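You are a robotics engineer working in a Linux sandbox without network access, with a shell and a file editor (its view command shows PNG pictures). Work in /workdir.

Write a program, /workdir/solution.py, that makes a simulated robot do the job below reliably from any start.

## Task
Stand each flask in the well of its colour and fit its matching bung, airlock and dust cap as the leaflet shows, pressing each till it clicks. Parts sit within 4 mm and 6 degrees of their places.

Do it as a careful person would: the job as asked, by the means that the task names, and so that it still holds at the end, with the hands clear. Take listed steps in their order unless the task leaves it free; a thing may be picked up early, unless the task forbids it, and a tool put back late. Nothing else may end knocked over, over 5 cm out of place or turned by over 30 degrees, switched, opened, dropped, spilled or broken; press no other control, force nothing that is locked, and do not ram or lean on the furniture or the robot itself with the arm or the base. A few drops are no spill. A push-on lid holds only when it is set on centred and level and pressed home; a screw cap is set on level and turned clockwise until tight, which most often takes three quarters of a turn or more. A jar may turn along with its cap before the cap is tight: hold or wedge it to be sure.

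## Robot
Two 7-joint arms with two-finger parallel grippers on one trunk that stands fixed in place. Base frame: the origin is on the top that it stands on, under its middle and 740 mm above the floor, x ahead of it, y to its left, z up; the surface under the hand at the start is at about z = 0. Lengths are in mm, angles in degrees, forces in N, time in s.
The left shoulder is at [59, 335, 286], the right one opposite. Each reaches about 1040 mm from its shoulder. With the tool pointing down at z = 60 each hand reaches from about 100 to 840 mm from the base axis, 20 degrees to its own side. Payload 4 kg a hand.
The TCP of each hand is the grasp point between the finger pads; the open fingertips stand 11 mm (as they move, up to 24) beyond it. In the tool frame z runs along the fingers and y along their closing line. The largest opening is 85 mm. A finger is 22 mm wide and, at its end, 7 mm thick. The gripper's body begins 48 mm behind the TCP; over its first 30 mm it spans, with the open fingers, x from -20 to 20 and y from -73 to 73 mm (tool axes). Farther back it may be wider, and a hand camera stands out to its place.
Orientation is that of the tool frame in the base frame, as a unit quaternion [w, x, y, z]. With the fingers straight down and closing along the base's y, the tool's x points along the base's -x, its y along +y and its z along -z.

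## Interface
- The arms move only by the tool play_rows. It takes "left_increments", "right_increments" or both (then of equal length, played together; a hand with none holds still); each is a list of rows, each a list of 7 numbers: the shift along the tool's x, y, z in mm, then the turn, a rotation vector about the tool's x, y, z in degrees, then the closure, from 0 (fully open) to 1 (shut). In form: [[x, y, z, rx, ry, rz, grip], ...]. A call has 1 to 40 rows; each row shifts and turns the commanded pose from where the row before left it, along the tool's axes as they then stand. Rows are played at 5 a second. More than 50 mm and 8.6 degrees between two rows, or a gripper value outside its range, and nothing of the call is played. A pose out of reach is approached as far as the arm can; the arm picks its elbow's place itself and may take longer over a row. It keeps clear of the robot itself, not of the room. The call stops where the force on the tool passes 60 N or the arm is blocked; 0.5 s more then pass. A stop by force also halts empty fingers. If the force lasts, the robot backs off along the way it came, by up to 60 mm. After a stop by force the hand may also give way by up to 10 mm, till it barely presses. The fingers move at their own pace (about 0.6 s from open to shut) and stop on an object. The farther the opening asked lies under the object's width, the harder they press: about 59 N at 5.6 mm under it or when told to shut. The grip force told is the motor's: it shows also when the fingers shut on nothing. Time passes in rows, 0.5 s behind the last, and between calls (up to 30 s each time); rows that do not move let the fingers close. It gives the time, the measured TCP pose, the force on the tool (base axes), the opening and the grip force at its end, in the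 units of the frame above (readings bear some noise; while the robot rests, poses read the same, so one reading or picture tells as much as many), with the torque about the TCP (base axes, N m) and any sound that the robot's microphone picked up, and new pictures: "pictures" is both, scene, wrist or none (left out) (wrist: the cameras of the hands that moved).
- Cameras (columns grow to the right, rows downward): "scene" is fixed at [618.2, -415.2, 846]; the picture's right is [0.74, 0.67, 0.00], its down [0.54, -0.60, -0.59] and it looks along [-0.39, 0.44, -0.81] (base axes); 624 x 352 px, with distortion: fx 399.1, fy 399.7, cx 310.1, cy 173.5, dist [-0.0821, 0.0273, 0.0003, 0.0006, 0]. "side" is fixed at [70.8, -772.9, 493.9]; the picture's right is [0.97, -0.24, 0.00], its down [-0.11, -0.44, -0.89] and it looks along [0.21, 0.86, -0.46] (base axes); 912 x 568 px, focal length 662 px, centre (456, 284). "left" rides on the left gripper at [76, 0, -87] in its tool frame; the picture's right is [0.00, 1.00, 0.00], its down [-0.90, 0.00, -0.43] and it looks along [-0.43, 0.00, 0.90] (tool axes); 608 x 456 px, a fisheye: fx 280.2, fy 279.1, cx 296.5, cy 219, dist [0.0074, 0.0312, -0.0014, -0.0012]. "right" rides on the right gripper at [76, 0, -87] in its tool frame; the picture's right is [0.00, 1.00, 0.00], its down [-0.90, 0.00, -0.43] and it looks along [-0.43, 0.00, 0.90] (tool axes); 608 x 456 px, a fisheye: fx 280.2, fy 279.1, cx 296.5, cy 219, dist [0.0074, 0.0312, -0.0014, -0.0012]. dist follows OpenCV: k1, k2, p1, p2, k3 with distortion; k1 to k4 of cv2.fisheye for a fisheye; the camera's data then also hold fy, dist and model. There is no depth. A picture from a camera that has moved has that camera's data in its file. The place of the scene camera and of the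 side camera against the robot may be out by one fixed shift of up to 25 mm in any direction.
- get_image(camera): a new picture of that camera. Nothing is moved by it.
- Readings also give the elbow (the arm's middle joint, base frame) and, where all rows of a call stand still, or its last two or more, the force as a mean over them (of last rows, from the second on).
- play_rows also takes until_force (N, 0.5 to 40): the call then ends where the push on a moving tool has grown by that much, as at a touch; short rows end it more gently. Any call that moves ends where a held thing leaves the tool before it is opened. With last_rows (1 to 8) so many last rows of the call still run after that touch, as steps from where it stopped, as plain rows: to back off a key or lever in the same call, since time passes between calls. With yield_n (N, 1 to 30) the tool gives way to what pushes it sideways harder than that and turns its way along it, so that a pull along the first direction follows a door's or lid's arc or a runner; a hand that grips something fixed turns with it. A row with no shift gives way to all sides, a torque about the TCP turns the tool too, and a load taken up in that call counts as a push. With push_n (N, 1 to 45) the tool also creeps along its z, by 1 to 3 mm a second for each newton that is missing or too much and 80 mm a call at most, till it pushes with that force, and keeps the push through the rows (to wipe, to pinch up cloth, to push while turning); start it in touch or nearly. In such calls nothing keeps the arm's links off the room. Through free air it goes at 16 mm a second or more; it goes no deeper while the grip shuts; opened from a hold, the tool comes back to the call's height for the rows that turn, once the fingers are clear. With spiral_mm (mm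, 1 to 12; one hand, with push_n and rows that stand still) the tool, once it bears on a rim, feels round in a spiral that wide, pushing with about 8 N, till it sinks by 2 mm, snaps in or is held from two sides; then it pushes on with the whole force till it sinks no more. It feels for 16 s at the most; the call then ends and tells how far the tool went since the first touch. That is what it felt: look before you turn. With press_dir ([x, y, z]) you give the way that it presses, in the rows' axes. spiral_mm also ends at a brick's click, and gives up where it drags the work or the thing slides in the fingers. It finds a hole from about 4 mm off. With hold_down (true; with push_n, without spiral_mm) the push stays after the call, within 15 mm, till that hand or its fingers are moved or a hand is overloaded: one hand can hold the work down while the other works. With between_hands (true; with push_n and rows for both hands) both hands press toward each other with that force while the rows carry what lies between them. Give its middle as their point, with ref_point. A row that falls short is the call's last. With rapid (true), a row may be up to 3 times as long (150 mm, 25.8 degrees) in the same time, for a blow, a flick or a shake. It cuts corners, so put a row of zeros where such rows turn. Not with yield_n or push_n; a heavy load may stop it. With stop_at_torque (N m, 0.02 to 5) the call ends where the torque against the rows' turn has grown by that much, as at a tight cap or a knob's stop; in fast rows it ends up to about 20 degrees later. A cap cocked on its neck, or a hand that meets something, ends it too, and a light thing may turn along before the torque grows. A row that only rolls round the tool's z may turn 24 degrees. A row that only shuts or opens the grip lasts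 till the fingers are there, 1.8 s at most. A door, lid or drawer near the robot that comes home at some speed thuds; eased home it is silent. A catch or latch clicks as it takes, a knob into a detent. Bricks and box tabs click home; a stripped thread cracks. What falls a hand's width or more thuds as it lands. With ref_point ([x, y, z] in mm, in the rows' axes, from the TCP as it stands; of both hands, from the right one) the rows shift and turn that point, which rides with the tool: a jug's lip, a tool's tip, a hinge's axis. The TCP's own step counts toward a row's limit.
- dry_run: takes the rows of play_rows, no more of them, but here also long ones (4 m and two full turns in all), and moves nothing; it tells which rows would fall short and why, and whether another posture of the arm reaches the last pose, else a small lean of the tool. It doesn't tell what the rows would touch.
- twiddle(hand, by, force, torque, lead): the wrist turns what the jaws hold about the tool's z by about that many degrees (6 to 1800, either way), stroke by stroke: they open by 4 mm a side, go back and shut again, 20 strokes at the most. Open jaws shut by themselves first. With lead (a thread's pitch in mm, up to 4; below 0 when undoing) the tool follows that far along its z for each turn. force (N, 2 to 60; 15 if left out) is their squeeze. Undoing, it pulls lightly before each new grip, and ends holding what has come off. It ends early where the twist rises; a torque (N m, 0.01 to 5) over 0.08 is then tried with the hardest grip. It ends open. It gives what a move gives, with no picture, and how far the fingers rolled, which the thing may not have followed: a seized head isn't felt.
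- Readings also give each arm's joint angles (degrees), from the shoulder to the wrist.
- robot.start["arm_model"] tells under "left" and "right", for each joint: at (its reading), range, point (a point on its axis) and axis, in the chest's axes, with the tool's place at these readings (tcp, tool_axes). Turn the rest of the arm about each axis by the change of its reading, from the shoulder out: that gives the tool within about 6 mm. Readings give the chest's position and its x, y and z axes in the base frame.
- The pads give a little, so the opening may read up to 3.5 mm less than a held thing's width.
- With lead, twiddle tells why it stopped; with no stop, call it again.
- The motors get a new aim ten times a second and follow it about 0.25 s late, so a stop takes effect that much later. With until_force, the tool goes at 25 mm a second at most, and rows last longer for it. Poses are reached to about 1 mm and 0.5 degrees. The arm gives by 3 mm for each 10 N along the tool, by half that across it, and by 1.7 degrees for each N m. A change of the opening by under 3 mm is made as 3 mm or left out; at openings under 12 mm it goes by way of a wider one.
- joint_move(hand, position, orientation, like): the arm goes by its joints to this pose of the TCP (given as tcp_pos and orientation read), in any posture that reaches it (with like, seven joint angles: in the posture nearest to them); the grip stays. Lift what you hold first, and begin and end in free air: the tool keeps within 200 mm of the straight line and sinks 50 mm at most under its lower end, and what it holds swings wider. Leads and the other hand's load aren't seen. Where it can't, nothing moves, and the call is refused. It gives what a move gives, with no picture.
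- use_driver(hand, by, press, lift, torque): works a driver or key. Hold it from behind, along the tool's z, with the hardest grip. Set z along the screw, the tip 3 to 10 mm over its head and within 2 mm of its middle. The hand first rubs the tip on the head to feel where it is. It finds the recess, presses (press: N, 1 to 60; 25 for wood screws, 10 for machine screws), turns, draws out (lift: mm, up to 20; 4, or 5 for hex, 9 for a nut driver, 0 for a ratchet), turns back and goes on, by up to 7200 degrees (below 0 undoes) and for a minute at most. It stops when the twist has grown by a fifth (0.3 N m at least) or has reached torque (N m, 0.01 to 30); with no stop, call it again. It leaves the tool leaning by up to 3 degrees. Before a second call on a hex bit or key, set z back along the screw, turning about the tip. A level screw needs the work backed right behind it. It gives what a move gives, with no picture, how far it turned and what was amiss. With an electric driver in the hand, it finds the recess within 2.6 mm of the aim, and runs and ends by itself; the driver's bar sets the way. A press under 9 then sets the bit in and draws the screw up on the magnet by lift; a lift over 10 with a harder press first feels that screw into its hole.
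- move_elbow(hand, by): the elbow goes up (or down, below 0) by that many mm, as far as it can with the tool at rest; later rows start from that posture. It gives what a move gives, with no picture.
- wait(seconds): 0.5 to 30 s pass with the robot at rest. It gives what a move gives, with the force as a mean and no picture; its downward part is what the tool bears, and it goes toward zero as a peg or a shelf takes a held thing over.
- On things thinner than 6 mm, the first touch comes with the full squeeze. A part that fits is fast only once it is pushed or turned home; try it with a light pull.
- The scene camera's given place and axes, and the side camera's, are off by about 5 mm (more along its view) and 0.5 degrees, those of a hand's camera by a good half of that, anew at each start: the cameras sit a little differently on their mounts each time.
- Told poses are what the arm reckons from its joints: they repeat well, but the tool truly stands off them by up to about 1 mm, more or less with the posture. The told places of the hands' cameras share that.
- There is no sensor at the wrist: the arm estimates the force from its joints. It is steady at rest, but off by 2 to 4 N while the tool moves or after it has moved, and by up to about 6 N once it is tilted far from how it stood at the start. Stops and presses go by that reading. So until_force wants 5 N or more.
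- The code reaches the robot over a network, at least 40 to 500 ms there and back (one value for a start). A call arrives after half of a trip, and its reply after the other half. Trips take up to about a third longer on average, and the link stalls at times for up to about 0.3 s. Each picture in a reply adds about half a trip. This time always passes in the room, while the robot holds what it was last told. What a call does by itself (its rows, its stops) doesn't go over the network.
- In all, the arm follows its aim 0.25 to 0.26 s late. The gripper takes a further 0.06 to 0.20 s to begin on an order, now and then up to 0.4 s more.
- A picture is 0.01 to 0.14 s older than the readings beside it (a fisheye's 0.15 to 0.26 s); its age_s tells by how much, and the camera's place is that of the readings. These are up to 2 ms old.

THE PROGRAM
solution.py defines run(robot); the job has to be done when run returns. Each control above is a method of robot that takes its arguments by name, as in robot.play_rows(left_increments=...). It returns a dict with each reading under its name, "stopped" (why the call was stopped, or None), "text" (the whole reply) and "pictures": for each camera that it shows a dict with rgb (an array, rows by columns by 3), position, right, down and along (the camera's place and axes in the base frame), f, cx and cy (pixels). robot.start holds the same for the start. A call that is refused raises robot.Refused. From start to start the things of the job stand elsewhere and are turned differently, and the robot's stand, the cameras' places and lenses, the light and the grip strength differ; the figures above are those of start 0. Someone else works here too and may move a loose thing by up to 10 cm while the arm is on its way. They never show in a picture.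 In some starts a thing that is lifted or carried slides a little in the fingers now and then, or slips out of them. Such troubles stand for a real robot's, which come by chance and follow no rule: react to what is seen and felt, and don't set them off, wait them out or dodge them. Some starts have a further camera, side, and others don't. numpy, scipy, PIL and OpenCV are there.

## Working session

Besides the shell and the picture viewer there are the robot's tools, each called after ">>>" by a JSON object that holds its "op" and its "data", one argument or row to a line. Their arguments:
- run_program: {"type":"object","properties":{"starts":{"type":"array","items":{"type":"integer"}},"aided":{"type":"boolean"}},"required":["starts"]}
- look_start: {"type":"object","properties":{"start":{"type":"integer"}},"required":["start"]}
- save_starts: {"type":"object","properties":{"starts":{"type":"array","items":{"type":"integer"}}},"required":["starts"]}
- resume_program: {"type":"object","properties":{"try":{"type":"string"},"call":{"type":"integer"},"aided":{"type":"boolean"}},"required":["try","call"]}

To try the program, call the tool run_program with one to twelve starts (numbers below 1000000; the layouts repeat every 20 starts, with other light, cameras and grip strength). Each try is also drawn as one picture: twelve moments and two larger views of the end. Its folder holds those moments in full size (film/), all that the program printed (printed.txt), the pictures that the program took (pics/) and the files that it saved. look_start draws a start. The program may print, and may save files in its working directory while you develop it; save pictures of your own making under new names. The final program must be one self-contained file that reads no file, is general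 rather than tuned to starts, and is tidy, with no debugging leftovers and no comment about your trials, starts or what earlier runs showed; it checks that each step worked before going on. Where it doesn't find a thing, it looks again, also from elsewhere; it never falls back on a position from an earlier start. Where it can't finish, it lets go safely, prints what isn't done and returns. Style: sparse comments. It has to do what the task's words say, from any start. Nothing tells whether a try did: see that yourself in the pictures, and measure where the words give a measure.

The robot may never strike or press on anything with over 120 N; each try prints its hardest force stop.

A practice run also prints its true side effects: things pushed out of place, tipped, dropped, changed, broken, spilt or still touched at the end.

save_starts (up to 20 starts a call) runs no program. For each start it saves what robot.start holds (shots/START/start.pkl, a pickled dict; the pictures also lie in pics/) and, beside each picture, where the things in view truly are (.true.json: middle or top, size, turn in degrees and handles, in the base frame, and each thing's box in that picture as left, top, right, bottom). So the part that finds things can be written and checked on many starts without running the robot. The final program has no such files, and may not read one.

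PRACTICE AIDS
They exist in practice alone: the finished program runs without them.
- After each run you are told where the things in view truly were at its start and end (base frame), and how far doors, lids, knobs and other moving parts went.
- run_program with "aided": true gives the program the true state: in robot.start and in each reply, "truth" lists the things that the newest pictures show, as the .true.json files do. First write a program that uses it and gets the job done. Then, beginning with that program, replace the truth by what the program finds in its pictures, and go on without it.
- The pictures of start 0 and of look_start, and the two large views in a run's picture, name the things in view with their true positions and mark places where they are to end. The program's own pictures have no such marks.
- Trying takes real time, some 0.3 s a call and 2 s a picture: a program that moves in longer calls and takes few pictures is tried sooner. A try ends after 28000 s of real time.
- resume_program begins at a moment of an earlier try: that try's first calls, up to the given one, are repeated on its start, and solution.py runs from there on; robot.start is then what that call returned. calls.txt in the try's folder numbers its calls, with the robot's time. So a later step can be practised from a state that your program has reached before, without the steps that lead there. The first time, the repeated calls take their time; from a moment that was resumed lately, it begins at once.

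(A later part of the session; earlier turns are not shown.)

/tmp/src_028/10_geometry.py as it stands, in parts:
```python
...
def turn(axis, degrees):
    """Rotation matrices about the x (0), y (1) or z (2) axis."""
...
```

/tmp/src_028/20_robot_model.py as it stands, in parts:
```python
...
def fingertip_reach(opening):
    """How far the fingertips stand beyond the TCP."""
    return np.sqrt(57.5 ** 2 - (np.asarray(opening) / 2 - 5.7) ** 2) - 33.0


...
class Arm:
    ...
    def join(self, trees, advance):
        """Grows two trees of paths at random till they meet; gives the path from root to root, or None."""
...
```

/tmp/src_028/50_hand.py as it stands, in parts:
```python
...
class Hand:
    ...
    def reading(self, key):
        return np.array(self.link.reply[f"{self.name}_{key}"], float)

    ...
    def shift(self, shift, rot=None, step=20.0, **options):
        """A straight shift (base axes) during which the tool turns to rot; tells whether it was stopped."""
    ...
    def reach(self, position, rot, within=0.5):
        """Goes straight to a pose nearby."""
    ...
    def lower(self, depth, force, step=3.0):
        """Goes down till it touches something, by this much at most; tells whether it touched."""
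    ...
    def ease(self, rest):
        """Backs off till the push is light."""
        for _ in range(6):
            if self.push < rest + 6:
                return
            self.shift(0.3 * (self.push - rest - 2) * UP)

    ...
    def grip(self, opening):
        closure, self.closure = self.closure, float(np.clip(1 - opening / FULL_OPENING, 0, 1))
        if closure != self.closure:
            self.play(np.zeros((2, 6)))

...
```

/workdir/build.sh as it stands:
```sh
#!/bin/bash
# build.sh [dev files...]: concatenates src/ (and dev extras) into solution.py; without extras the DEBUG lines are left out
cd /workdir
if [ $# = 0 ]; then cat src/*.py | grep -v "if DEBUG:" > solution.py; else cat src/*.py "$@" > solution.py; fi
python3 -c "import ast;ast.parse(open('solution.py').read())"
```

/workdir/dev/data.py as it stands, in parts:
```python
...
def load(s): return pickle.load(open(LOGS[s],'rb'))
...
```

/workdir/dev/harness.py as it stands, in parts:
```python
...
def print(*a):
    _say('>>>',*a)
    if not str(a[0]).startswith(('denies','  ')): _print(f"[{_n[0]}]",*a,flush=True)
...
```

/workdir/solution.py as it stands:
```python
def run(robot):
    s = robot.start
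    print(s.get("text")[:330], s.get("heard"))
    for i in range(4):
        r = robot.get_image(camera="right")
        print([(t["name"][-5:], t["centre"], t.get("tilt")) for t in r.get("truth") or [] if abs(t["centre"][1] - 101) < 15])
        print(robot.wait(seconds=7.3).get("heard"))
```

View /workdir/a.png

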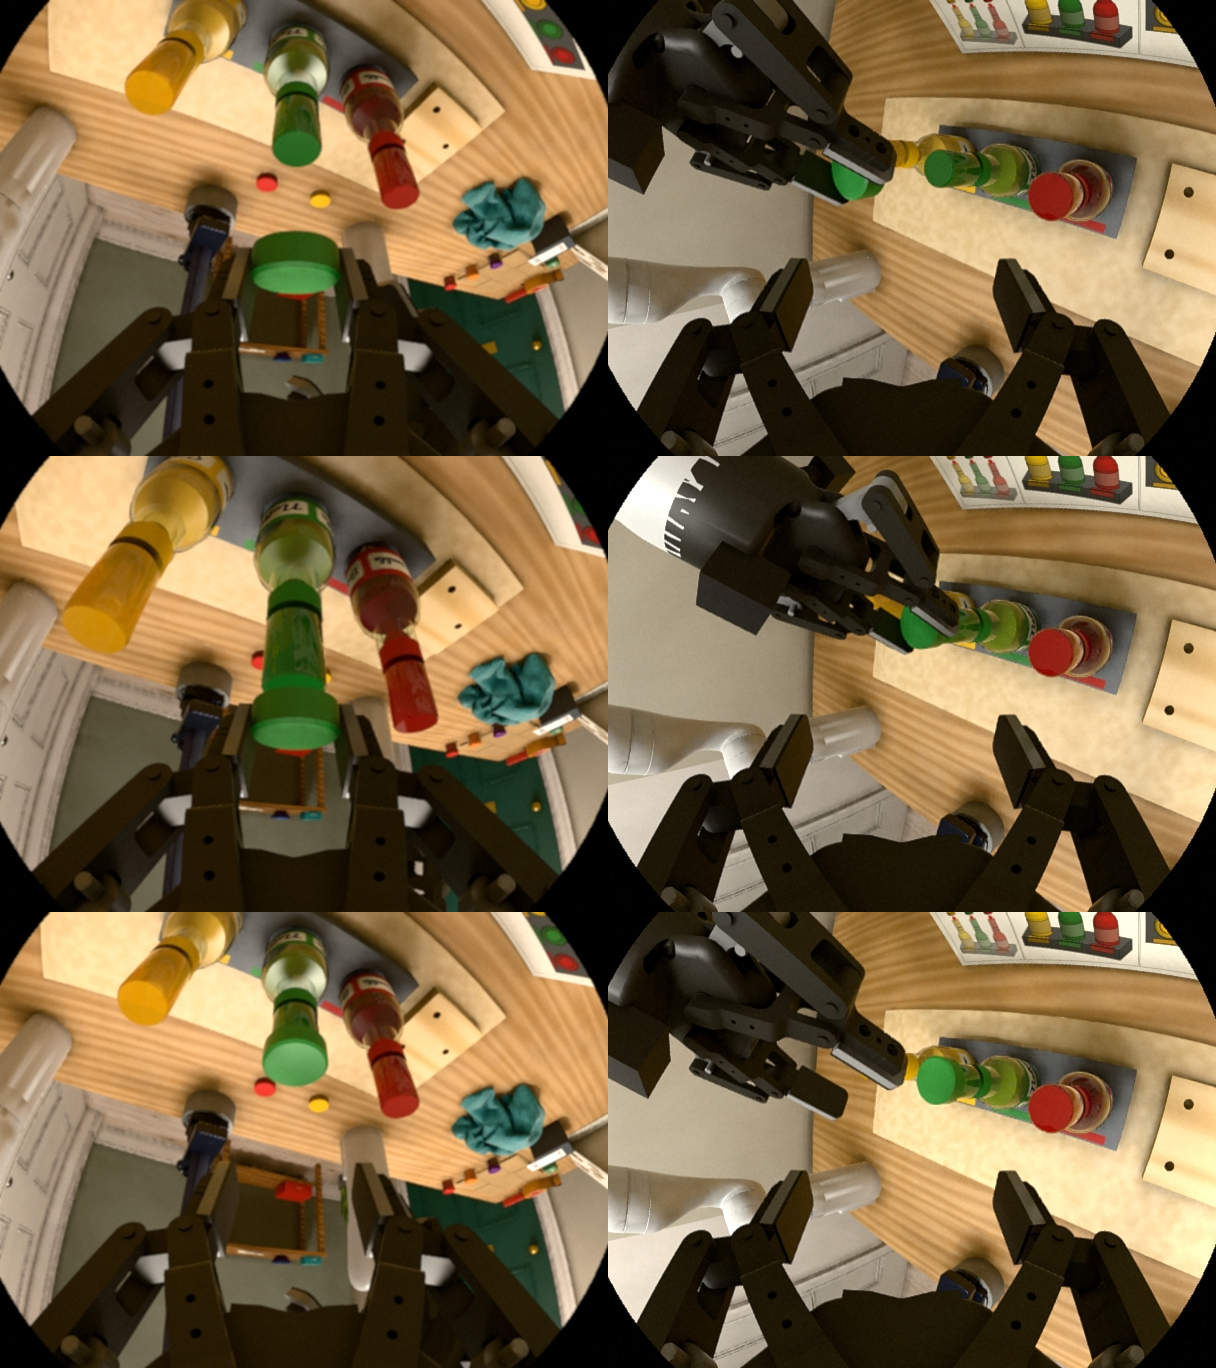

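>>> {"op": "resume_program", "data": {
  "try": "029_start117",
  "call": 462,
  "aided": true
}}

```text
start 117: the program ran to its end; ended at 1076 s after 8 calls; force stops 0; side effects: ginger cap is still touched; picture: runs/033_start117/film.png
truly, at the start (base frame, mm): slate flask stand middle [350.0, 13.0, 27.0], turned -89.0 degrees; ginger flask middle [214.0, 183.0, 70.0], turned 13.0 degrees; nettle flask middle [211.0, 276.0, 70.0], turned -133.0 degrees; bramble flask middle [422.0, 213.0, 70.0], turned 30.0 degrees; rubber bung middle [206.0, -45.0, 23.0], turned 103.0 degrees; airlock middle [392.0, -144.0, 24.0], turned 74.0 degrees; dust cap middle [116.0, -173.0, 7.0], turned -121.0 degrees; rubber bung middle [234.0, 112.0, 23.0], turned -89.0 degrees; airlock middle [384.0, -371.0, 15.0], turned 94.0 degrees; dust cap middle [179.0, -227.0, 13.0], turned 107.0 degrees; rubber bung middle [398.0, 349.0, 15.0], turned -2.0 degrees; airlock middle [280.0, -328.0, 15.0], turned 174.0 degrees; dust cap middle [107.0, -68.0, 7.0], turned -138.0 degrees; airlock leaflet middle [616.0, -58.0, 133.0], turned -90.0 degrees; airlock parts board middle [315.0, 13.0, 13.0], turned -89.0 degrees; teal t-shirt middle [308.0, -539.0, 35.0], its own corners (two of the hem, then the upper outer ends) [[333.0, -599.0, 1.0], [286.0, -548.0, 1.0], [319.0, -433.0, 1.0], [348.0, -515.0, 1.0]], the middle of its top edge [330.0, -523.0, 77.0], 17% lying open
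truly, at the end (base frame, mm): slate flask stand middle [351.0, 13.0, 27.0], turned -90.0 degrees; ginger flask middle [351.0, 101.0, 88.0], turned 5.0 degrees; nettle flask middle [350.0, 13.0, 88.0], turned 154.0 degrees; bramble flask middle [351.0, -75.0, 88.0], turned -23.0 degrees; rubber bung middle [351.0, 101.0, 151.0], turned 163.0 degrees; airlock middle [351.0, 101.0, 178.0], turned 47.0 degrees; dust cap middle [351.0, 101.0, 207.0], turned -69.0 degrees; rubber bung middle [350.0, 13.0, 151.0], turned -128.0 degrees; airlock middle [350.0, 13.0, 178.0], turned 87.0 degrees; dust cap middle [350.0, 13.0, 206.0], turned 138.0 degrees; rubber bung middle [351.0, -75.0, 151.0], turned 165.0 degrees; airlock middle [351.0, -75.0, 178.0], turned -34.0 degrees; dust cap middle [107.0, -68.0, 7.0], turned -138.0 degrees; airlock parts board middle [316.0, 13.0, 13.0], turned -89.0 degrees; airlock leaflet middle [616.0, -58.0, 133.0], turned -90.0 degrees
time_s: 1041.9
left_tcp_pos: [351.6, 100.6, 226.1]
left_orientation: [-0.001, 1.0, 0.0, 0.002]
left_force: [2.5, -1.6, 6.1]
left_ft_torque: [0.35, 0.48, -0.03]
left_opening: 37.2
left_gripper_force: 50.2
left_joint angles: [36.5, 13.7, -2.0, 106.7, 0.7, 59.6, -38.8]
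left_elbow: [143.0, 275.0, 694.9]
right_tcp_pos: [421.4, -25.3, None
[('flask', [351.0, 101.0, 88.0], 0), (' bung', [351.0, 101.0, 151.0], 0), ('rlock', [351.0, 101.0, 178.0], 0), ('t cap', [352.0, 101.0, 208.0], 1)]
None
[('flask', [351.0, 101.0, 88.0], 0), (' bung', [351.0, 101.0, 151.0], 0), ('rlock', [351.0, 101.0, 178.0], 0), ('t cap', [351.0, 101.0, 207.0], 1)]
None
[('flask', [351.0, 101.0, 88.0], 0), (' bung', [351.0, 101.0, 151.0], 0), ('rlock', [351.0, 101.0, 178.0], 0), ('t cap', [351.0, 101.0, 207.0], 0)]
None
[('flask', [351.0, 101.0, 88.0], 0), (' bung', [351.0, 101.0, 151.0], 0), ('rlock', [351.0, 101.0, 178.0], 0), ('t cap', [351.0, 101.0, 207.0], 0)]
None
```

>>> {"op": "resume_program", "data": {
  "try": "029_start117",
  "call": 464,
  "aided": true
}}

```text
start 117: the program ran to its end; ended at 1080 s after 8 calls; force stops 0; side effects: none; picture: runs/034_start117/film.png
truly, at the start (base frame, mm): slate flask stand middle [350.0, 13.0, 27.0], turned -89.0 degrees; ginger flask middle [214.0, 183.0, 70.0], turned 13.0 degrees; nettle flask middle [211.0, 276.0, 70.0], turned -133.0 degrees; bramble flask middle [422.0, 213.0, 70.0], turned 30.0 degrees; rubber bung middle [206.0, -45.0, 23.0], turned 103.0 degrees; airlock middle [392.0, -144.0, 24.0], turned 74.0 degrees; dust cap middle [116.0, -173.0, 7.0], turned -121.0 degrees; rubber bung middle [234.0, 112.0, 23.0], turned -89.0 degrees; airlock middle [384.0, -371.0, 15.0], turned 94.0 degrees; dust cap middle [179.0, -227.0, 13.0], turned 107.0 degrees; rubber bung middle [398.0, 349.0, 15.0], turned -2.0 degrees; airlock middle [280.0, -328.0, 15.0], turned 174.0 degrees; dust cap middle [107.0, -68.0, 7.0], turned -138.0 degrees; airlock leaflet middle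 [616.0, -58.0, 133.0], turned -90.0 degrees; airlock parts board middle [315.0, 13.0, 13.0], turned -89.0 degrees; teal t-shirt middle [308.0, -539.0, 35.0], its own corners (two of the hem, then the upper outer ends) [[333.0, -599.0, 1.0], [286.0, -548.0, 1.0], [319.0, -433.0, 1.0], [348.0, -515.0, 1.0]], the middle of its top edge [330.0, -523.0, 77.0], 17% lying open
truly, at the end (base frame, mm): slate flask stand middle [351.0, 13.0, 27.0], turned -90.0 degrees; ginger flask middle [350.0, 101.0, 88.0], turned 5.0 degrees; nettle flask middle [350.0, 13.0, 88.0], turned 154.0 degrees; bramble flask middle [350.0, -75.0, 88.0], turned -23.0 degrees; rubber bung middle [350.0, 101.0, 151.0], turned 163.0 degrees; airlock middle [350.0, 101.0, 178.0], turned 47.0 degrees; dust cap middle [350.0, 101.0, 208.0], turned -73.0 degrees; rubber bung middle [350.0, 13.0, 151.0], turned -128.0 degrees; airlock middle [350.0, 13.0, 178.0], turned 87.0 degrees; dust cap middle [350.0, 13.0, 206.0], turned 138.0 degrees; rubber bung middle [350.0, -75.0, 151.0], turned 165.0 degrees; airlock middle [350.0, -75.0, 178.0], turned -34.0 degrees; dust cap middle [107.0, -68.0, 7.0], turned -138.0 degrees; airlock leaflet middle [616.0, -58.0, 133.0], turned -90.0 degrees; airlock parts board middle [316.0, 13.0, 13.0], turned -89.0 degrees
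time_s: 1045.7
left_tcp_pos: [350.9, 101.0, 298.7]
left_orientation: [-0.001, 1.0, 0.0, 0.002]
left_force: [0.8, -0.5, -0.6]
left_ft_torque: [0.15, 0.07, 0.15]
left_opening: 53.3
left_gripper_force: 0.1
left_joint angles: [36.3, 9.5, -2.2, 97.6, 0.5, 72.8, -38.6]
left_elbow: [119.0, 293.0, 700.9]
right_tcp_pos: [421.4, -25.3, 28 None
[('flask', [350.0, 101.0, 88.0], 0), (' bung', [350.0, 101.0, 151.0], 0), ('rlock', [350.0, 101.0, 178.0], 0), ('t cap', [350.0, 101.0, 208.0], 0)]
None
[('flask', [350.0, 101.0, 88.0], 0), (' bung', [350.0, 101.0, 151.0], 0), ('rlock', [350.0, 101.0, 178.0], 0), ('t cap', [350.0, 101.0, 208.0], 0)]
None
[('flask', [350.0, 101.0, 88.0], 0), (' bung', [350.0, 101.0, 151.0], 0), ('rlock', [350.0, 101.0, 178.0], 0), ('t cap', [350.0, 101.0, 208.0], 0)]
None
[('flask', [350.0, 101.0, 88.0], 0), (' bung', [350.0, 101.0, 151.0], 0), ('rlock', [350.0, 101.0, 178.0], 0), ('t cap', [350.0, 101.0, 208.0], 0)]
None
```

```bash
cd /workdir; grep -E "^(239|386|462|464|500) " runs/029_start117/calls.txt; sed -n 448,467p runs/029_start117/calls.txt; sed -n 485,520p runs/029_start117/calls.txt; tail -12 runs/034_start117/calls.txt
```

```text
239 523.3 s play_rows
386 893.4 s play_rows
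462 1039.3 s play_rows
464 1042.4 s play_rows
500 1106.4 s play_rows
448 1020.1 s play_rows
449 1023.4 s play_rows
450 1023.7 s get_image
451 1024.1 s get_image
452 1025.8 s play_rows
453 1027.9 s play_rows
454 1029.2 s play_rows
455 1030.3 s play_rows
456 1031.7 s play_rows
457 1033.0 s play_rows
458 1034.4 s play_rows
459 1035.7 s play_rows
460 1037.0 s play_rows
461 1038.1 s play_rows
462 1039.3 s play_rows
463 1040.7 s play_rows
464 1042.4 s play_rows
465 1042.7 s get_image
466 1043.1 s get_image
467 1049.0 s joint_move
485 1085.3 s play_rows
486 1088.7 s play_rows
487 1089.0 s get_image
488 1089.5 s get_image
489 1091.1 s play_rows
490 1092.2 s play_rows
491 1093.4 s play_rows
492 1095.4 s play_rows
493 1097.0 s play_rows
494 1098.1 s play_rows
495 1099.5 s play_rows
496 1100.9 s play_rows
497 1102.2 s play_rows
498 1103.6 s play_rows
499 1105.2 s play_rows
500 1106.4 s play_rows
501 1107.5 s play_rows
502 1108.7 s play_rows
503 1109.8 s play_rows
504 1111.2 s play_rows
505 1113.0 s play_rows
506 1113.2 s get_image
507 1113.7 s get_image
508 1116.8 s joint_move
509 1119.8 s joint_move
510 1121.4 s play_rows
511 1124.7 s joint_move
512 1125.0 s get_image
513 1131.5 s joint_move
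514 1131.9 s get_image
515 1136.0 s joint_move
516 1138.8 s joint_move
517 1139.1 s get_image
518 1143.6 s joint_move
519 1146.8 s joint_move
461 1038.1 s play_rows
462 1041.9 s play_rows
463 1043.9 s play_rows
464 1045.7 s play_rows
465 1045.9 s get_image
466 1054.1 s wait
467 1054.4 s get_image
468 1062.7 s wait
469 1062.9 s get_image
470 1071.1 s wait
471 1071.4 s get_image
472 1079.6 s wait
```

```bash
cd /workdir; for r in 030 031 032 033 034; do echo $r; diff <(head -500 runs/029_start117/calls.txt) <(head -500 runs/${r}_start117/calls.txt) | grep '^>' | head -12 | tr '\n' ' '; echo; done; ls -la --time-style=full-iso runs/03[0-4]_start117/calls.txt
```

```text
030
> 134 337.2 s joint_move > 135 342.3 s joint_move > 136 344.0 s play_rows > 137 348.5 s joint_move > 138 348.8 s get_image > 139 349.2 s get_image > 140 353.0 s play_rows > 141 353.3 s get_image > 142 353.7 s get_image > 143 355.2 s play_rows > 144 356.4 s play_rows > 145 357.6 s play_rows 
031
> 239 524.1 s play_rows > 240 524.5 s get_image > 241 524.9 s get_image > 242 533.1 s joint_move > 243 535.9 s joint_move > 244 539.3 s joint_move > 245 540.9 s play_rows > 246 546.6 s joint_move > 247 546.9 s get_image > 248 550.4 s joint_move > 249 553.7 s joint_move > 250 553.9 s get_image 
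032
> 386 894.5 s play_rows > 387 894.8 s get_image > 388 895.2 s get_image > 389 903.9 s joint_move > 390 905.5 s play_rows > 391 908.1 s joint_move > 392 912.2 s joint_move > 393 913.6 s joint_move > 394 913.8 s get_image > 395 917.6 s joint_move > 396 921.2 s joint_move > 397 921.5 s get_image 
033
> 386 894.5 s play_rows > 387 894.8 s get_image > 388 895.2 s get_image > 389 903.9 s joint_move > 390 905.5 s play_rows > 391 908.1 s joint_move > 392 912.2 s joint_move > 393 913.6 s joint_move > 394 913.8 s get_image > 395 917.6 s joint_move > 396 921.2 s joint_move > 397 921.5 s get_image 
034
> 462 1041.9 s play_rows > 463 1043.9 s play_rows > 464 1045.7 s play_rows > 465 1045.9 s get_image > 466 1054.1 s wait > 467 1054.4 s get_image > 468 1062.7 s wait > 469 1062.9 s get_image > 470 1071.1 s wait > 471 1071.4 s get_image > 472 1079.6 s wait 
-rw-r--r-- 1 agent agent  5213 1970-01-01 00:00:00.000000000 +0000 runs/030_start117/calls.txt
-rw-r--r-- 1 agent agent  8485 1970-01-01 00:00:00.000000000 +0000 runs/031_start117/calls.txt
-rw-r--r-- 1 agent agent 11086 1970-01-01 00:00:00.000000000 +0000 runs/032_start117/calls.txt
-rw-r--r-- 1 agent agent 10345 1970-01-01 00:00:00.000000000 +0000 runs/033_start117/calls.txt
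-rw-r--r-- 1 agent agent 10390 1970-01-01 00:00:00.000000000 +0000 runs/034_start117/calls.txt
```

```bash
cd /workdir; ./build.sh; grep -h " ! " runs/02[0-7]_*/dbg.txt | sed -E 's/^\[[^]]*\]//' | cut -c1-90 | sort | uniq -c | sort -rn | head -20; cat dev/lg.py | head -60
```

```text
     14     ! play_rows thud 
      4     ! play_rows thud, thud 
      3     ! joint_move thud stopped (left hand): the held thing left the tool; the commanded pos
      2     ! play_rows None stopped in row 5 (right hand): the held thing left the tool; the comm
      2     ! joint_move None stopped (left hand): the held thing left the tool; the commanded pos
      1     ! play_rows None stopped in row 5 (left hand): the held thing left the tool; the comma
      1     ! joint_move thud, thud 
      1     ! joint_move thud stopped (right hand): the held thing left the tool; the commanded po
"""Helpers on a run's log: from lg import *; R=Run('016_start26')"""
import glob,pickle,numpy as np,cv2,os,sys
os.chdir('/workdir')
exec(''.join(open(f).read() for f in sorted(glob.glob('src/*.py')))); DEBUG=False
exec(open('dev/model0.py').read())
KN={k.name:k for k in KINDS}
def P(t): return None if t is None else Part(KN[t[0]],t[1],t[2],t[3])
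class Run:
    def __init__(s,name):
        s.L=[e for f in sorted(glob.glob(f'runs/{name}*/log*.pkl')) for e in pickle.load(open(f,'rb'))]; s.arms={h:Arm(MODEL0[h],np.array([0.1,0.1,285.9])) for h in('left','right')}
    def img(s,i): return cv2.imdecode(s.L[i]['pic']['rgb'],1)
    def pose(s,i,h=None):
        e=s.L[i]; h=h or e['cam']; return np.array(e['r'][h+'_tcp_pos']),Rotation.from_quat(np.roll(e['r'][h+'_orientation'],-1)).as_matrix()
    def view(s,i,cam=None):
        e=s.L[i]; c=cam or Camera()
        if cam is None: c.mount=e['mount']; c.gain=e['gain']
        pic=dict(e['pic']); pic['rgb']=s.img(i); h=e['cam']; o='left' if h=='right' else 'right'; r=e['r']
        f=[]
        for n in('left','right'):
            p,rot=s.pose(i,n); w=r[n+'_opening']; f+=[Box(p+rot@[0,sd*(w/2+7),fingertip_reach(w)-22],[11.5,7,22.5],rot) for sd in(-1,1)]
        b=tool_balls(round(r[o+'_opening']))
        return View(c,pic,s.arms[o].column+s.arms[o].solids(np.array(r[o+'_joint angles']),b[b[:,3]>5])+s.arms[h].column,f)
    def scene(s,i):
        e=s.L[i]; S=Scene(); f=e['fix']; S.board,S.stand,S.leaflet=(Spot(**f[k]) for k in('board','stand','leaflet')); S.wells=f['wells']; b=S.board
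        S.supports=[b.box([0,0,0],[*BOARD_HALF,BOARD_TOP]),b.box([232.5,25,0],[57.5,60,RACK_TOP]),S.stand.box([0,0,0],[*STAND_HALF,STAND_TOP])]
        S.parts={P(t).key:P(t) for t in e['parts']}; S.fitted={(KN[k],c) for k,c in e['fitted']}; return S
    def held(s,i):
        e=s.L[i]; h=P(e['held']); o=P(e.get('oheld'))
        return h.moved(*s.pose(i)) if h else o and o.moved(*s.pose(i,'left' if e['cam']=='right' else 'right'))
    def tile(s,i,parts=(),centre=None,radius=None,size=300,gain=1.0):
        v=s.view(i); im=np.clip(s.img(i)*gain,0,255).astype(np.uint8)
        if centre is None: x0,y0,k=0,0,size/456; W=int(608*k)
        else:
            u,w=v.project(np.array([centre],float)); r=radius*280/norm(centre-v.origin); k=size/(2*r); x0,y0=u[0]-r,w[0]-r; W=size
        im=cv2.warpAffine(im,np.array([[k,0,-x0*k],[0,k,-y0*k]],float),(W,size),flags=cv2.INTER_CUBIC if k>1 else cv2.INTER_AREA)
        for p in parts:
            pts=wires(v,p,[])[0]
            if len(pts):
                for a,b in zip(*v.project(pts)): cv2.circle(im,(int((a-x0)*k),int((b-y0)*k)),1,(0,255,255),-1)
        cv2.putText(im,str(i),(3,14),0,0.5,(255,255,255),1); return im
def sheet(tiles,cols=4,name='a.png'):
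    h=max(t.shape[0] for t in tiles); w=max(t.shape[1] for t in tiles); rows=-(-len(tiles)//cols); out=np.zeros((rows*h,min(cols,len(tiles))*w,3),np.uint8)
    for i,t in enumerate(tiles): out[i//cols*h:i//cols*h+t.shape[0],i%cols*w:i%cols*w+t.shape[1]]=t
    cv2.imwrite(name,out[...,::-1])
class _Robot:
    class Refused(Exception): pass
def job_at(R,i,j=None):
    e=R.L[i]; r=_Robot(); r.start=dict(e['r'],arm_model=MODEL0); r.start['chest position']=[0.1,0.1,285.9]
    J=Job(r); J.scene=R.scene(i)
    for h in J.hands:
        p=P(e['held'] if h.name==e['cam'] else e.get('oheld'))
        if p: h.grasp=Grasp(p,h.opening,0)
    return J
```

```bash
cd /workdir; cat > dev/highs.py <<'EOF'
import glob,pickle,numpy as np,sys,collections
NOM={'flask':88,'bung':150.5,'airlock':178,'dust cap':206}
tot=collections.Counter()
for d in sorted(glob.glob('runs/'+sys.argv[1]+'_start*')):
    fs=sorted(glob.glob(d+'/log*.pkl'))
    try: L=[e for f in fs for e in pickle.load(open(f,'rb'))]
    except Exception as ex: print(d,ex); continue
    seen=set()
    for i,e in enumerate(L):
        if 'fitted' not in e: break
        for k,c in e['fitted']:
            p=[p for p in e['parts'] if p[0]==k and p[1]==c]
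            if not p: continue
            for t in e['truth'] or []:
                if t['name'].endswith(k) and np.hypot(*(np.array(t['centre'])-p[0][2])[:2])<10:
                    key=(k,c,t['centre'][2])
                    if key not in seen:
                        seen.add(key); tot[k,t['centre'][2]]+=1
                        if abs(t['centre'][2]-NOM[k])>0.6: print(d,i,e['n'],key,t['tilt'])
print(tot)
EOF
python3 dev/highs.py '0[12][0-9]'
```

```text
Counter({('flask', 88.0): 35, ('bung', 151.0): 30, ('airlock', 178.0): 30, ('dust cap', 206.0): 30})
```

```bash
cd /workdir; grep -h -B3 "press" runs/027_*/dbg.txt | grep -E "press|lower" | cut -c1-130 | head -120
```

```text
[157 354s]     lower True to [-0.7  0.3  1.8] F [ 0.6 -1.1 -1.7]
[167 367s]     press True peak 39 at [-0.9  0.8 -2.9] w 30.8 43.1
[199 432s]     lower True to [-0.5 -0.1  3.6] F [-0.2  0.6  0.9]
[205 440s]     press True peak 20 at [-0.3 -0.6  2.3] w 30.4 43.6
[238 505s]     lower True to [ 0.8 -0.1  1.3] F [-0.2 -1.  -0.8]
[252 523s]     press True peak 39 at [ 2.3  0.8 -3.9] w 29.9 43.6
[285 594s]     lower True to [ 0.5 -0.8  1.5] F [ 1.  -1.7 -0.3]
[294 606s]     press True peak 29 at [-0.1  0.1 -0.1] w 29.9 38.4
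[323 667s]     lower True to [ 0.8 -0.3  1.8] F [-1.  -0.8 -0.7]
[329 674s]     press True peak 23 at [ 0.6 -0.5  0.5] w 29.7 44.7
[393 826s]     lower True to [ 0.2 -0.1  1.8] F [-1.7 -0.4  2.8]
[399 834s]     press True peak 20 at [-0.3 -0.2 -0. ] w 29.7 44.5
[430 909s]     lower True to [-0.2  0.7  2.7] F [-1.1  0.3  3.6]
[436 916s]     press True peak 23 at [0.  0.5 1.4] w 37.2 45.1
[486 1028s]     lower True to [ 0.3 -0.5  1.7] F [-0.6  2.2  2.6]
[491 1035s]     press True peak 13 at [0.1 0.  0.6] w 37.2 44.2
[529 1112s]     lower True to [ 0.8 -0.1  1.3] F [-0.4 -0.1  0. ]
[536 1121s]     press True peak 19 at [1.3 0.1 0.2] w 36.7 42.0
[276 672s]     lower True to [0.2 0.2 1.1] F [0.  2.6 1.2]
[284 681s]     press True peak 22 at [1.5 0.1 0. ] w 30.0 54.2
[313 731s]     lower True to [0.3 0.4 0.9] F [1.  0.3 0.4]
[319 738s]     press True peak 21 at [-0.   1.2 -0.1] w 30.0 54.8
[350 797s]     lower True to [ 0.6 -0.  -1.1] F [-0.1 -1.5  5.2]
[360 808s]     press True peak 34 at [ 1.5  0.8 -2.8] w 30.8 55.1
[394 877s]     lower True to [-0.1  0.3  0.8] F [0.8 0.2 1.8]
[401 885s]     press True peak 31 at [ 0.   0.2 -0.7] w 29.7 48.0
[431 942s]     lower True to [0.2 0.5 2.1] F [-0.2  3.6  0.5]
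[437 949s]     press True peak 23 at [0.1 0.5 0.9] w 29.7 53.9
[496 1088s]     lower True to [ 0.1 -0.2  2.4] F [2.6 1.6 1.6]
[502 1095s]     press True peak 21 at [-0.1 -0.9  0.3] w 29.7 54.1
[530 1150s]     lower True to [ 0.3 -0.5  2.9] F [0.3 0.1 1.2]
[536 1157s]     press True peak 20 at [ 0.4 -0.2  1.5] w 37.2 54.3
[569 1219s]     lower True to [-0.2 -1.1  2.3] F [0.2 0.2 0.4]
[573 1224s]     press True peak 11 at [-0.4 -0.7  1. ] w 36.7 54.4
[604 1278s]     lower True to [-0.  -1.2  2.3] F [0.3 0.6 1. ]
[613 1288s]     press True peak 29 at [-0.1 -2.5  0.6] w 36.7 54.4
[157 364s]     lower True to [0.3 0.4 3.8] F [ 0.2 -0.6 -0.1]
[165 374s]     press True peak 35 at [1.2 0.6 1.9] w 30.0 47.8
[196 434s]     lower True to [-0.1  0.5  1. ] F [-0.4  0.6  0.4]
[202 441s]     press True peak 20 at [ 0.8  0.8 -0.4] w 30.4 47.2
[236 507s]     lower True to [0.4 0.2 0.5] F [ 1.9 -0.5  2. ]
[245 518s]     press True peak 34 at [ 1.  -0.1 -0.8] w 30.4 47.4
[280 586s]     lower True to [0.1 0.1 1.5] F [0.8 0.6 7.9]
[286 593s]     press True peak 19 at [0.9 0.6 0.1] w 29.5 47.2
[331 701s]     lower True to [ 1.6 -0.4  1.1] F [-0.5  1.1  3.4]
[340 712s]     press True peak 34 at [ 1.9 -0.3 -0.1] w 29.2 47.4
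[413 878s]     lower True to [0.  0.9 1.4] F [0.4 2.7 1.9]
[419 885s]     press True peak 25 at [ 0.1  1.  -0.1] w 29.2 47.5
[479 1007s]     lower True to [ 0.  -0.5  2.6] F [1.9 1.3 1.8]
[485 1014s]     press True peak 19 at [ 0.1 -0.6  1.6] w 37.2 47.9
[515 1066s]     lower True to [ 0.4 -1.3  2.1] F [ 2.9 -0.4  2.4]
[524 1076s]     press True peak 26 at [ 1.2 -1.8  0.4] w 36.8 47.9
[559 1143s]     lower True to [1.  0.5 3. ] F [-0.7  1.4  1.3]
[565 1150s]     press True peak 14 at [1.2 1.4 1.6] w 36.8 47.8
[239 440s]     lower True to [-4.5  1.3  5.2] F [ 0.1 -0.1  1.2]
[256 461s]     press False peak 51 at [-4.2  0.8  0.5] w 30.1 42.6
[282 504s]     press True peak 28 at [-3.9  1.8 10.3] w 0.0 34.2
[309 554s]     lower True to [0.2 0.2 1.9] F [-2.2 -1.   1.8]
[315 561s]     press True peak 17 at [1.  0.5 0.6] w 30.1 42.5
[351 633s]     lower True to [-0.9  0.1  1.5] F [ 0.5 -2.3  0.1]
[358 642s]     press True peak 31 at [-0.4 -0.5 -0.1] w 30.8 43.0
[395 720s]     lower True to [-0.2 -0.3  2.3] F [-2.7 -2.1  2.2]
[403 730s]     press True peak 34 at [-0.5  0.1 -0.9] w 30.1 43.1
[433 786s]     lower True to [ 0.3 -0.2  2.1] F [-1.1  0.2  2.5]
[440 796s]     press True peak 29 at [ 0.3 -0.2  0.6] w 29.7 42.1
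[471 866s]     lower True to [-0.4 -0.2  2.2] F [-0.2 -0.8 -0.4]
[479 876s]     press True peak 36 at [0.1 0.  0.9] w 30.1 43.0
[542 1019s]     lower True to [ 0.3 -0.3  2.8] F [ 0.  -0.6  0.1]
[548 1027s]     press True peak 19 at [0.2 0.1 1.6] w 36.8 43.4
[586 1094s]     lower True to [ 0.2 -0.9  4. ] F [-0.1  0.2  0.2]
[593 1102s]     press True peak 17 at [ 0.3 -0.2  2.4] w 36.8 43.0
[632 1190s]     lower True to [1.  0.  2.8] F [-0.8  0.5  0.9]
[639 1199s]     press True peak 14 at [1.3 0.3 1.5] w 37.1 43.1
[165 331s]     lower True to [-0.   0.6  1.5] F [-1.6  0.6  1.3]
[172 339s]     press True peak 25 at [0.1 0.7 0.2] w 30.8 42.2
[199 385s]     lower True to [-0.2 -0.3 -0.3] F [-2.5 -1.8  6.3]
[207 393s]     press True peak 26 at [ 0.3  1.1 -1.4] w 30.0 42.4
[263 543s]     lower True to [0.2 0.  0.3] F [-3.6 -1.1  0.8]
[270 550s]     press True peak 19 at [ 0.8  0.3 -1. ] w 30.8 43.0
[308 630s]     lower True to [-0.6  1.1  1.1] F [-6.1  0.5  3.2]
[315 637s]     press True peak 29 at [-0.6  0.5 -0.4] w 29.2 42.4
[349 705s]     lower True to [1. 0. 1.] F [-1.6 -0.2  0.7]
[357 714s]     press True peak 36 at [ 1.   0.3 -0.8] w 29.6 42.4
[388 773s]     lower True to [-0.3  0.4  2. ] F [-2.   0.3  1.2]
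[397 783s]     press True peak 31 at [-0.1  1.   0.6] w 29.6 42.4
[431 859s]     lower True to [ 0.7 -0.1  1.7] F [-1.6 -0.4  1.7]
[439 868s]     press True peak 24 at [ 1.  -0.1  0.2] w 36.8 42.6
[472 927s]     lower True to [ 0.7 -0.1  2.6] F [-0.1  1.   1. ]
[480 935s]     press True peak 27 at [0.5 0.2 1.6] w 37.2 42.5
[511 985s]     lower True to [ 1.  -1.6  2.7] F [0.7 0.6 1.6]
[520 995s]     press True peak 25 at [ 0.7 -1.7  1.6] w 37.2 43.1
[163 405s]     lower True to [-0.6  2.1  1.3] F [-1.2  0.7  0.6]
[171 416s]     press True peak 36 at [-0.   1.7 -0.2] w 29.9 52.6
[202 477s]     lower True to [ 0.5 -0.   1.1] F [0.7 1.  3. ]
[210 488s]     press True peak 35 at [ 1.6 -0.6 -0.3] w 30.4 52.7
[245 557s]     lower True to [0.3 0.2 1.9] F [ 0.8 -1.6  0.1]
[254 570s]     press True peak 28 at [0.7 1.1 0.5] w 30.7 53.3
[290 648s]     lower True to [-0.1  0.1  2.1] F [-1.5 -0.3  1.2]
[299 661s]     press True peak 32 at [-0.1  0.8  0.8] w 29.6 53.1
[333 732s]     lower True to [0.6 0.  2.4] F [-2.5 -0.4  3.2]
[342 745s]     press True peak 35 at [-0.3  1.   0.8] w 29.6 52.8
[376 826s]     lower True to [ 0.2 -0.8  0.4] F [-2.5  0.   1.4]
[385 838s]     press True peak 25 at [ 0.2 -0.1 -0.8] w 29.9 52.9
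[427 922s]     lower True to [0.2 1.4 2.9] F [-0.5 -2.   1.5]
[436 934s]     press True peak 26 at [0.7 2.  1.6] w 37.1 53.0
[502 1082s]     lower True to [ 1.  -0.1  2.5] F [-0.5  0.6  1.6]
[508 1090s]     press True peak 19 at [ 1.  -0.2  1.1] w 37.1 53.1
[546 1168s]     lower True to [-0.6 -0.5  2.7] F [ 0.1 -1.4  1.2]
[554 1178s]     press True peak 22 at [-0.3 -0.7  1.2] w 37.1 53.2
[170 325s]     lower True to [0.4 0.5 1.7] F [-0.5  0.   1.7]
[180 336s]     press True peak 32 at [0.9 1.6 0.5] w 30.8 42.8
[210 382s]     lower True to [-0.3  0.5  1.2] F [-0.1  1.5  1.2]
[226 399s]     press False peak 51 at [ 1.2  2.  -3.3] w 30.5 42.3
[256 442s]     press True peak 42 at [ 2.4 -1.6 11.5] w 0.0 34.4
[322 587s]     lower True to [-0.2  0.2  0.8] F [ 0.5 -0.5  0.7]
[331 597s]     press False peak 33 at [ 0.8 -0.1 -4.2] w 30.5 42.2
[361 650s]     press True peak 41 at [-2.9  5.1 11.2] w 0.0 33.9
[392 711s]     lower True to [-0.1 -0.3  1.2] F [-0.6  3.2  2.6]
[399 718s]     press True peak 30 at [-0.  -1.1 -0. ] w 30.0 43.0
[432 787s]     lower True to [0.3 0.5 1.9] F [-0.3 -0.4  0.3]
```

```bash
cd /workdir; cat > dev/e9.py <<'EOF'

DEBUG=False
def run(robot):
    job=Job(robot); L,R=job.hands
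    def show(tag,y):
        rep=job.link.reply
        r=robot.get_image(camera="right")
        T=[(t["name"][-4:],[round(v) for v in t["centre"]],t.get("tilt")) for t in r.get("truth") or [] if abs(t["centre"][1]-y)<25 and t["centre"][2]>60]
        print(tag,L.position,L.reading("force"),rep.get("heard"),(rep["stopped"] or "")[:30],' '.join(f"{c[0]},{c[1]},{c[2]}/{t}" for n,c,t in T))
    L.closure=0.3; L.grip(0)
    rot=L.rot
    for y,off in ((101,0),(13,6)):
        top=np.array([350.5+off,y,213+fingertip_reach(0)])
        L.reach(top+50*UP,rot); L.reach(top+10*UP,rot); rest=L.push; L.lower(14,6); show('touch',y)
        while L.push<rest+48:
            L.shift(-np.clip((rest+56-L.push)*0.12,1.5,3.5)*UP,step=1.8); show('p',y)
        L.ease(rest); L.shift(50*UP); show('up',y)
    y=13
    L.grip(55); L.reach(np.array([350.3,13,280]),rot); L.reach(np.array([350.3,13,222]),rot); L.grip(0); show('grip',y)
    for i in range(3): L.shift(-3.5*UP,step=1.8); show('p',y)
    for i in range(7): L.shift(np.array([2.0,0,0]),step=1.8); show('side',y)
    L.shift(np.array([-14.0,0,0]),step=1.8); show('back',y)
    L.shift(10*UP,step=1.8); show('eased',y)
    for i in range(5): L.shift(np.zeros(3),turn(1,1.5)@L.rot); show('tilt',y)
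    L.shift(np.zeros(3),rot); L.grip(55); L.shift(50*UP); show('free',y)
EOF
./build.sh dev/e9.py
```

```text
(no output)
```

>>> {"op": "resume_program", "data": {
  "try": "029_start117",
  "call": 464,
  "aided": true
}}

```text
start 117: the program ran to its end; ended at 1160 s after 112 calls; force stops 0; side effects: none; picture: runs/035_start117/film.png
truly, at the start (base frame, mm): slate flask stand middle [350.0, 13.0, 27.0], turned -89.0 degrees; ginger flask middle [214.0, 183.0, 70.0], turned 13.0 degrees; nettle flask middle [211.0, 276.0, 70.0], turned -133.0 degrees; bramble flask middle [422.0, 213.0, 70.0], turned 30.0 degrees; rubber bung middle [206.0, -45.0, 23.0], turned 103.0 degrees; airlock middle [392.0, -144.0, 24.0], turned 74.0 degrees; dust cap middle [116.0, -173.0, 7.0], turned -121.0 degrees; rubber bung middle [234.0, 112.0, 23.0], turned -89.0 degrees; airlock middle [384.0, -371.0, 15.0], turned 94.0 degrees; dust cap middle [179.0, -227.0, 13.0], turned 107.0 degrees; rubber bung middle [398.0, 349.0, 15.0], turned -2.0 degrees; airlock middle [280.0, -328.0, 15.0], turned 174.0 degrees; dust cap middle [107.0, -68.0, 7.0], turned -138.0 degrees; airlock leaflet middle [616.0, -58.0, 133.0], turned -90.0 degrees; airlock parts board middle [315.0, 13.0, 13.0], turned -89.0 degrees; teal t-shirt middle [308.0, -539.0, 35.0], its own corners (two of the hem, then the upper outer ends) [[333.0, -599.0, 1.0], [286.0, -548.0, 1.0], [319.0, -433.0, 1.0], [348.0, -515.0, 1.0]], the middle of its top edge [330.0, -523.0, 77.0], 17% lying open
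truly, at the end (base frame, mm): slate flask stand middle [351.0, 13.0, 27.0], turned -90.0 degrees; ginger flask middle [351.0, 100.0, 88.0], turned 5.0 degrees; nettle flask middle [352.0, 14.0, 88.0], turned 159.0 degrees; bramble flask middle [351.0, -76.0, 88.0], turned -23.0 degrees; rubber bung middle [351.0, 100.0, 151.0], turned 163.0 degrees; airlock middle [351.0, 100.0, 178.0], turned 47.0 degrees; dust cap middle [351.0, 100.0, 206.0], turned -73.0 degrees; rubber bung middle [352.0, 14.0, 151.0], turned -123.0 degrees; airlock middle [352.0, 14.0, 178.0], turned 92.0 degrees; dust cap middle [352.0, 14.0, 206.0], turned 142.0 degrees; rubber bung middle [351.0, -76.0, 151.0], turned 165.0 degrees; airlock middle [351.0, -76.0, 178.0], turned -34.0 degrees; dust cap middle [107.0, -68.0, 7.0], turned -138.0 degrees; airlock parts board middle [316.0, 13.0, 13.0], turned -89.0 degrees; airlock leaflet middle [616.0, -58.0, 133.0], turned -90.0 degrees
  351,12,88/1 352,11,151/1 352,11,178/1 352,10,206/1
p [359.6   9.6 237. ] [-0.5  3.8 40.8] None  352,11,88/1 352,11,151/1 352,11,178/1 353,10,206/1
p [360.1   9.  236.8] [-0.8  3.8 43.5] None  352,11,88/1 352,10,151/1 353,10,178/1 353,9,207/1
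p [360.    9.  236.8] [-0.3  4.4 47.4] None  352,11,88/1 352,10,151/1 353,10,178/1 353,10,207/1
p [360.2   9.  236.8] [-1.2  4.3 49.3] None  352,11,88/1 353,10,151/1 353,10,178/1 353,9,207/1
p [360.2   8.6 236.8] [-1.3  4.9 50.8] None  352,11,88/1 353,10,151/1 353,10,178/1 353,9,207/1
up [357.5  11.7 283.6] [ 2.5 -1.8 -0.8] None  352,12,88/0 352,12,151/0 352,12,178/0 352,12,206/0
grip [350.1  13.2 222.4] [ 1.9 -1.3 -0.9] None  352,12,88/0 352,13,151/0 352,13,178/0 352,13,206/0
p [350.1  12.5 222.2] [ 2.1 -1.3  4.7] None  352,12,88/0 352,12,151/0 352,12,178/0 352,12,206/0
p [350.1  12.4 222.1] [ 0.6 -0.7 13.7] None  352,12,88/0 352,12,151/0 352,12,178/0 352,12,206/0
p [350.2  12.2 222. ] [-0.8  0.5 19.2] None  352,12,88/0 352,12,151/0 352,12,178/0 352,12,206/0
side [351.9  12.  222.4] [-2.3  0.3 19.3] None  352,12,88/1 353,12,151/1 353,12,178/1 353,12,206/1
side [353.7  12.  222.5] [-3.   0.7 19.2] None  353,12,88/1 354,12,151/1 355,12,179/1 356,12,207/1
side [355.1  11.9 222.4] [-4.   0.9 18.9] None  354,12,89/2 355,12,151/2 356,12,179/2 357,12,207/2
side [357.1  11.7 222.6] [-3.8  0.5 19.2] None  354,12,89/2 357,12,151/2 358,12,179/2 359,12,207/2
side [359.8  11.7 222.6] [-3.7 -0.8 21. ] None  355,12,89/3 358,12,152/3 360,12,179/3 362,12,207/3
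side [361.7  11.6 222.8] [-3.5 -0.7 20.7] None  355,12,89/4 360,12,152/4 362,12,179/4 364,12,207/4
side [363.8  11.3 222.9] [-2.9 -0.8 20.2] None  356,12,90/5 361,12,152/5 363,11,180/5 365,11,208/5
back [351.4  11.7 221.7] [ 1.6  1.4 16.2] None  352,12,88/1 352,12,151/1 352,12,178/1 353,11,206/1
eased [350.5  12.9 221.6] [ 4.3 -1.5 -1.2] None  351,13,88/0 351,13,151/1 351,13,178/1 352,13,207/1
tilt [350.6  12.6 222.4] [ 2.6 -1.3 -2.4] None  351,13,89/0 351,13,151/0 351,13,179/1 351,13,207/1
tilt [350.9  12.6 222.3] [ 2.7 -0.8 -0.2] None  351,13,89/0 351,13,151/0 351,13,179/1 351,12,207/1
tilt [351.   12.4 222.4] [ 3.9 -1.7 -1.9] None  351,13,89/0 351,13,151/0 351,13,179/1 351,12,207/1
tilt [350.6  12.6 222.2] [ 3.3 -0.6 -1.3] None  350,13,88/0 350,13,151/0 350,13,179/0 350,12,207/1
tilt [350.7  12.7 222.4] [ 1.5 -2.4  0. ] None  350,13,89/0 350,13,151/0 350,13,179/0 350,13,207/1
free [350.   12.6 272.4] [ 2.6 -1.  -2.6] None  352,14,88/0 352,14,151/0 352,14,178/0 352,14,206/0
```

```bash
cd /workdir; ./build.sh; head -32 runs/035_start117/printed.txt
```

```text
touch [350.8  99.7 238.3] [1.3 0.  1.1] None stopped in row 3 (left hand):  350,101,88/0 350,101,151/0 350,101,178/0 350,101,208/0
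p [351.   99.5 238.2] [0.5 0.9 6.5] None  350,101,88/0 350,101,151/0 350,101,178/0 351,101,207/0
p [351.1  99.5 238. ] [-0.3  1.5 14.2] None  351,101,88/0 351,101,151/0 351,101,178/0 351,101,207/0
p [351.6  99.1 237.9] [-1.4  1.  19.1] None  351,101,88/0 351,101,151/0 351,101,178/0 351,100,207/1
p [352.   98.3 236.7] [-2.1  1.4 24.9] snap  351,101,88/1 351,100,151/1 352,100,178/1 352,100,206/1
p [351.9  98.5 236.6] [-3.1  1.5 32.3] None  351,101,88/0 351,100,151/0 352,100,178/1 352,100,206/1
p [352.   98.3 236.6] [-3.8  1.9 36.2] None  351,101,88/1 352,100,151/1 352,100,178/1 352,100,206/1
p [352.5  97.9 236.9] [-4.3  2.6 42.2] None  351,100,88/1 352,100,151/1 352,99,178/1 352,99,207/1
p [352.5  97.8 236.8] [-4.4  2.5 46.1] None  351,100,88/1 352,100,151/1 352,99,178/1 352,99,207/1
p [352.5  97.8 236.8] [-4.9  2.7 48.2] None  351,100,88/1 352,100,151/1 352,99,178/1 352,99,206/1
up [351.   99.8 284.5] [ 1.8 -0.6 -2.1] None  351,101,88/0 351,101,151/0 351,101,178/0 351,101,206/0
touch [357.4  12.  236.9] [ 3.2 -1.7  0.1] None stopped in row 3 (left hand):  351,12,88/0 351,12,151/0 351,12,178/0 351,12,206/0
p [358.   11.4 237.1] [ 2.6 -1.1  4.9] None  351,12,88/0 351,12,151/0 351,12,178/0 351,12,206/0
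p [358.2  11.2 237.1] [ 1.3  0.9 12.4] None  351,12,88/0 351,12,151/0 351,12,178/0 351,12,206/0
p [358.3  11.1 237. ] [ 0.7  2.1 18.3] None  351,12,88/0 351,12,151/0 351,12,178/0 351,11,206/1
p [358.4  11.1 237. ] [ 0.1  1.7 23.7] None  351,12,88/0 351,12,151/0 351,12,178/1 352,11,206/1
p [358.7  10.6 237. ] [-0.4  2.6 29.8] None  351,12,88/0 351,11,151/1 352,11,178/1 352,11,206/1
p [359.3   9.9 237. ] [-0.4  3.5 35.5] None  351,12,88/1 352,11,151/1 352,11,178/1 352,10,206/1
p [359.6   9.6 237. ] [-0.5  3.8 40.8] None  352,11,88/1 352,11,151/1 352,11,178/1 353,10,206/1
p [360.1   9.  236.8] [-0.8  3.8 43.5] None  352,11,88/1 352,10,151/1 353,10,178/1 353,9,207/1
p [360.    9.  236.8] [-0.3  4.4 47.4] None  352,11,88/1 352,10,151/1 353,10,178/1 353,10,207/1
p [360.2   9.  236.8] [-1.2  4.3 49.3] None  352,11,88/1 353,10,151/1 353,10,178/1 353,9,207/1
p [360.2   8.6 236.8] [-1.3  4.9 50.8] None  352,11,88/1 353,10,151/1 353,10,178/1 353,9,207/1
up [357.5  11.7 283.6] [ 2.5 -1.8 -0.8] None  352,12,88/0 352,12,151/0 352,12,178/0 352,12,206/0
grip [350.1  13.2 222.4] [ 1.9 -1.3 -0.9] None  352,12,88/0 352,13,151/0 352,13,178/0 352,13,206/0
p [350.1  12.5 222.2] [ 2.1 -1.3  4.7] None  352,12,88/0 352,12,151/0 352,12,178/0 352,12,206/0
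p [350.1  12.4 222.1] [ 0.6 -0.7 13.7] None  352,12,88/0 352,12,151/0 352,12,178/0 352,12,206/0
p [350.2  12.2 222. ] [-0.8  0.5 19.2] None  352,12,88/0 352,12,151/0 352,12,178/0 352,12,206/0
side [351.9  12.  222.4] [-2.3  0.3 19.3] None  352,12,88/1 353,12,151/1 353,12,178/1 353,12,206/1
side [353.7  12.  222.5] [-3.   0.7 19.2] None  353,12,88/1 354,12,151/1 355,12,179/1 356,12,207/1
side [355.1  11.9 222.4] [-4.   0.9 18.9] None  354,12,89/2 355,12,151/2 356,12,179/2 357,12,207/2
side [357.1  11.7 222.6] [-3.8  0.5 19.2] None  354,12,89/2 357,12,151/2 358,12,179/2 359,12,207/2
```

```bash
cd /workdir; python3 - <<'EOF'
import glob,json,os,numpy as np,cv2
fs=sorted(glob.glob('runs/029_start117/pics/*.png'))
print(len(fs)); print(json.load(open(fs[-1][:-4]+'.json')))
print([os.path.basename(f)[:-4] for f in fs[50:]])
EOF
```

```text
134
{'position': [105.6, 104.0, 298.2], 'right': [0.3412, 0.94, 0.0013], 'down': [0.3103, -0.1139, 0.9438], 'along': [0.8872, -0.3216, -0.3305], 'f': 280.2, 'cx': 296.5, 'cy': 219.0, 'fy': 279.1, 'dist': [0.0074, 0.0312, -0.0014, -0.0012], 'model': 'fisheye', 'age_s': 0.25}
['188_left', '189_right', '195_right', '197_right', '201_right', '209_left', '210_right', '214_left', '215_right', '230_left', '231_right', '238_left', '240_left', '243_left', '254_left', '255_right', '257_left', '258_right', '278_left', '279_right', '286_left', '289_left', '293_left', '302_left', '303_right', '307_left', '308_right', '325_left', '326_right', '334_right', '336_right', '339_right', '348_left', '349_right', '351_left', '352_right', '367_left', '368_right', '373_right', '375_right', '379_right', '386_left', '388_right', '398_left', '401_left', '403_left', '406_left', '414_left', '415_right', '418_left', '419_right', '434_left', '435_right', '442_left', '445_left',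 '448_left', '451_left', '460_left', '461_right', '464_left', '465_right', '477_left', '478_right', '483_left', '486_left', '489_left', '496_left', '497_right', '500_left', '501_right', '515_left', '516_right', '521_left', '523_left', '526_left', '534_left', '535_right', '538_left', '539_right', '558_left', '559_right', '564_left', '566_left', '569_left']
```

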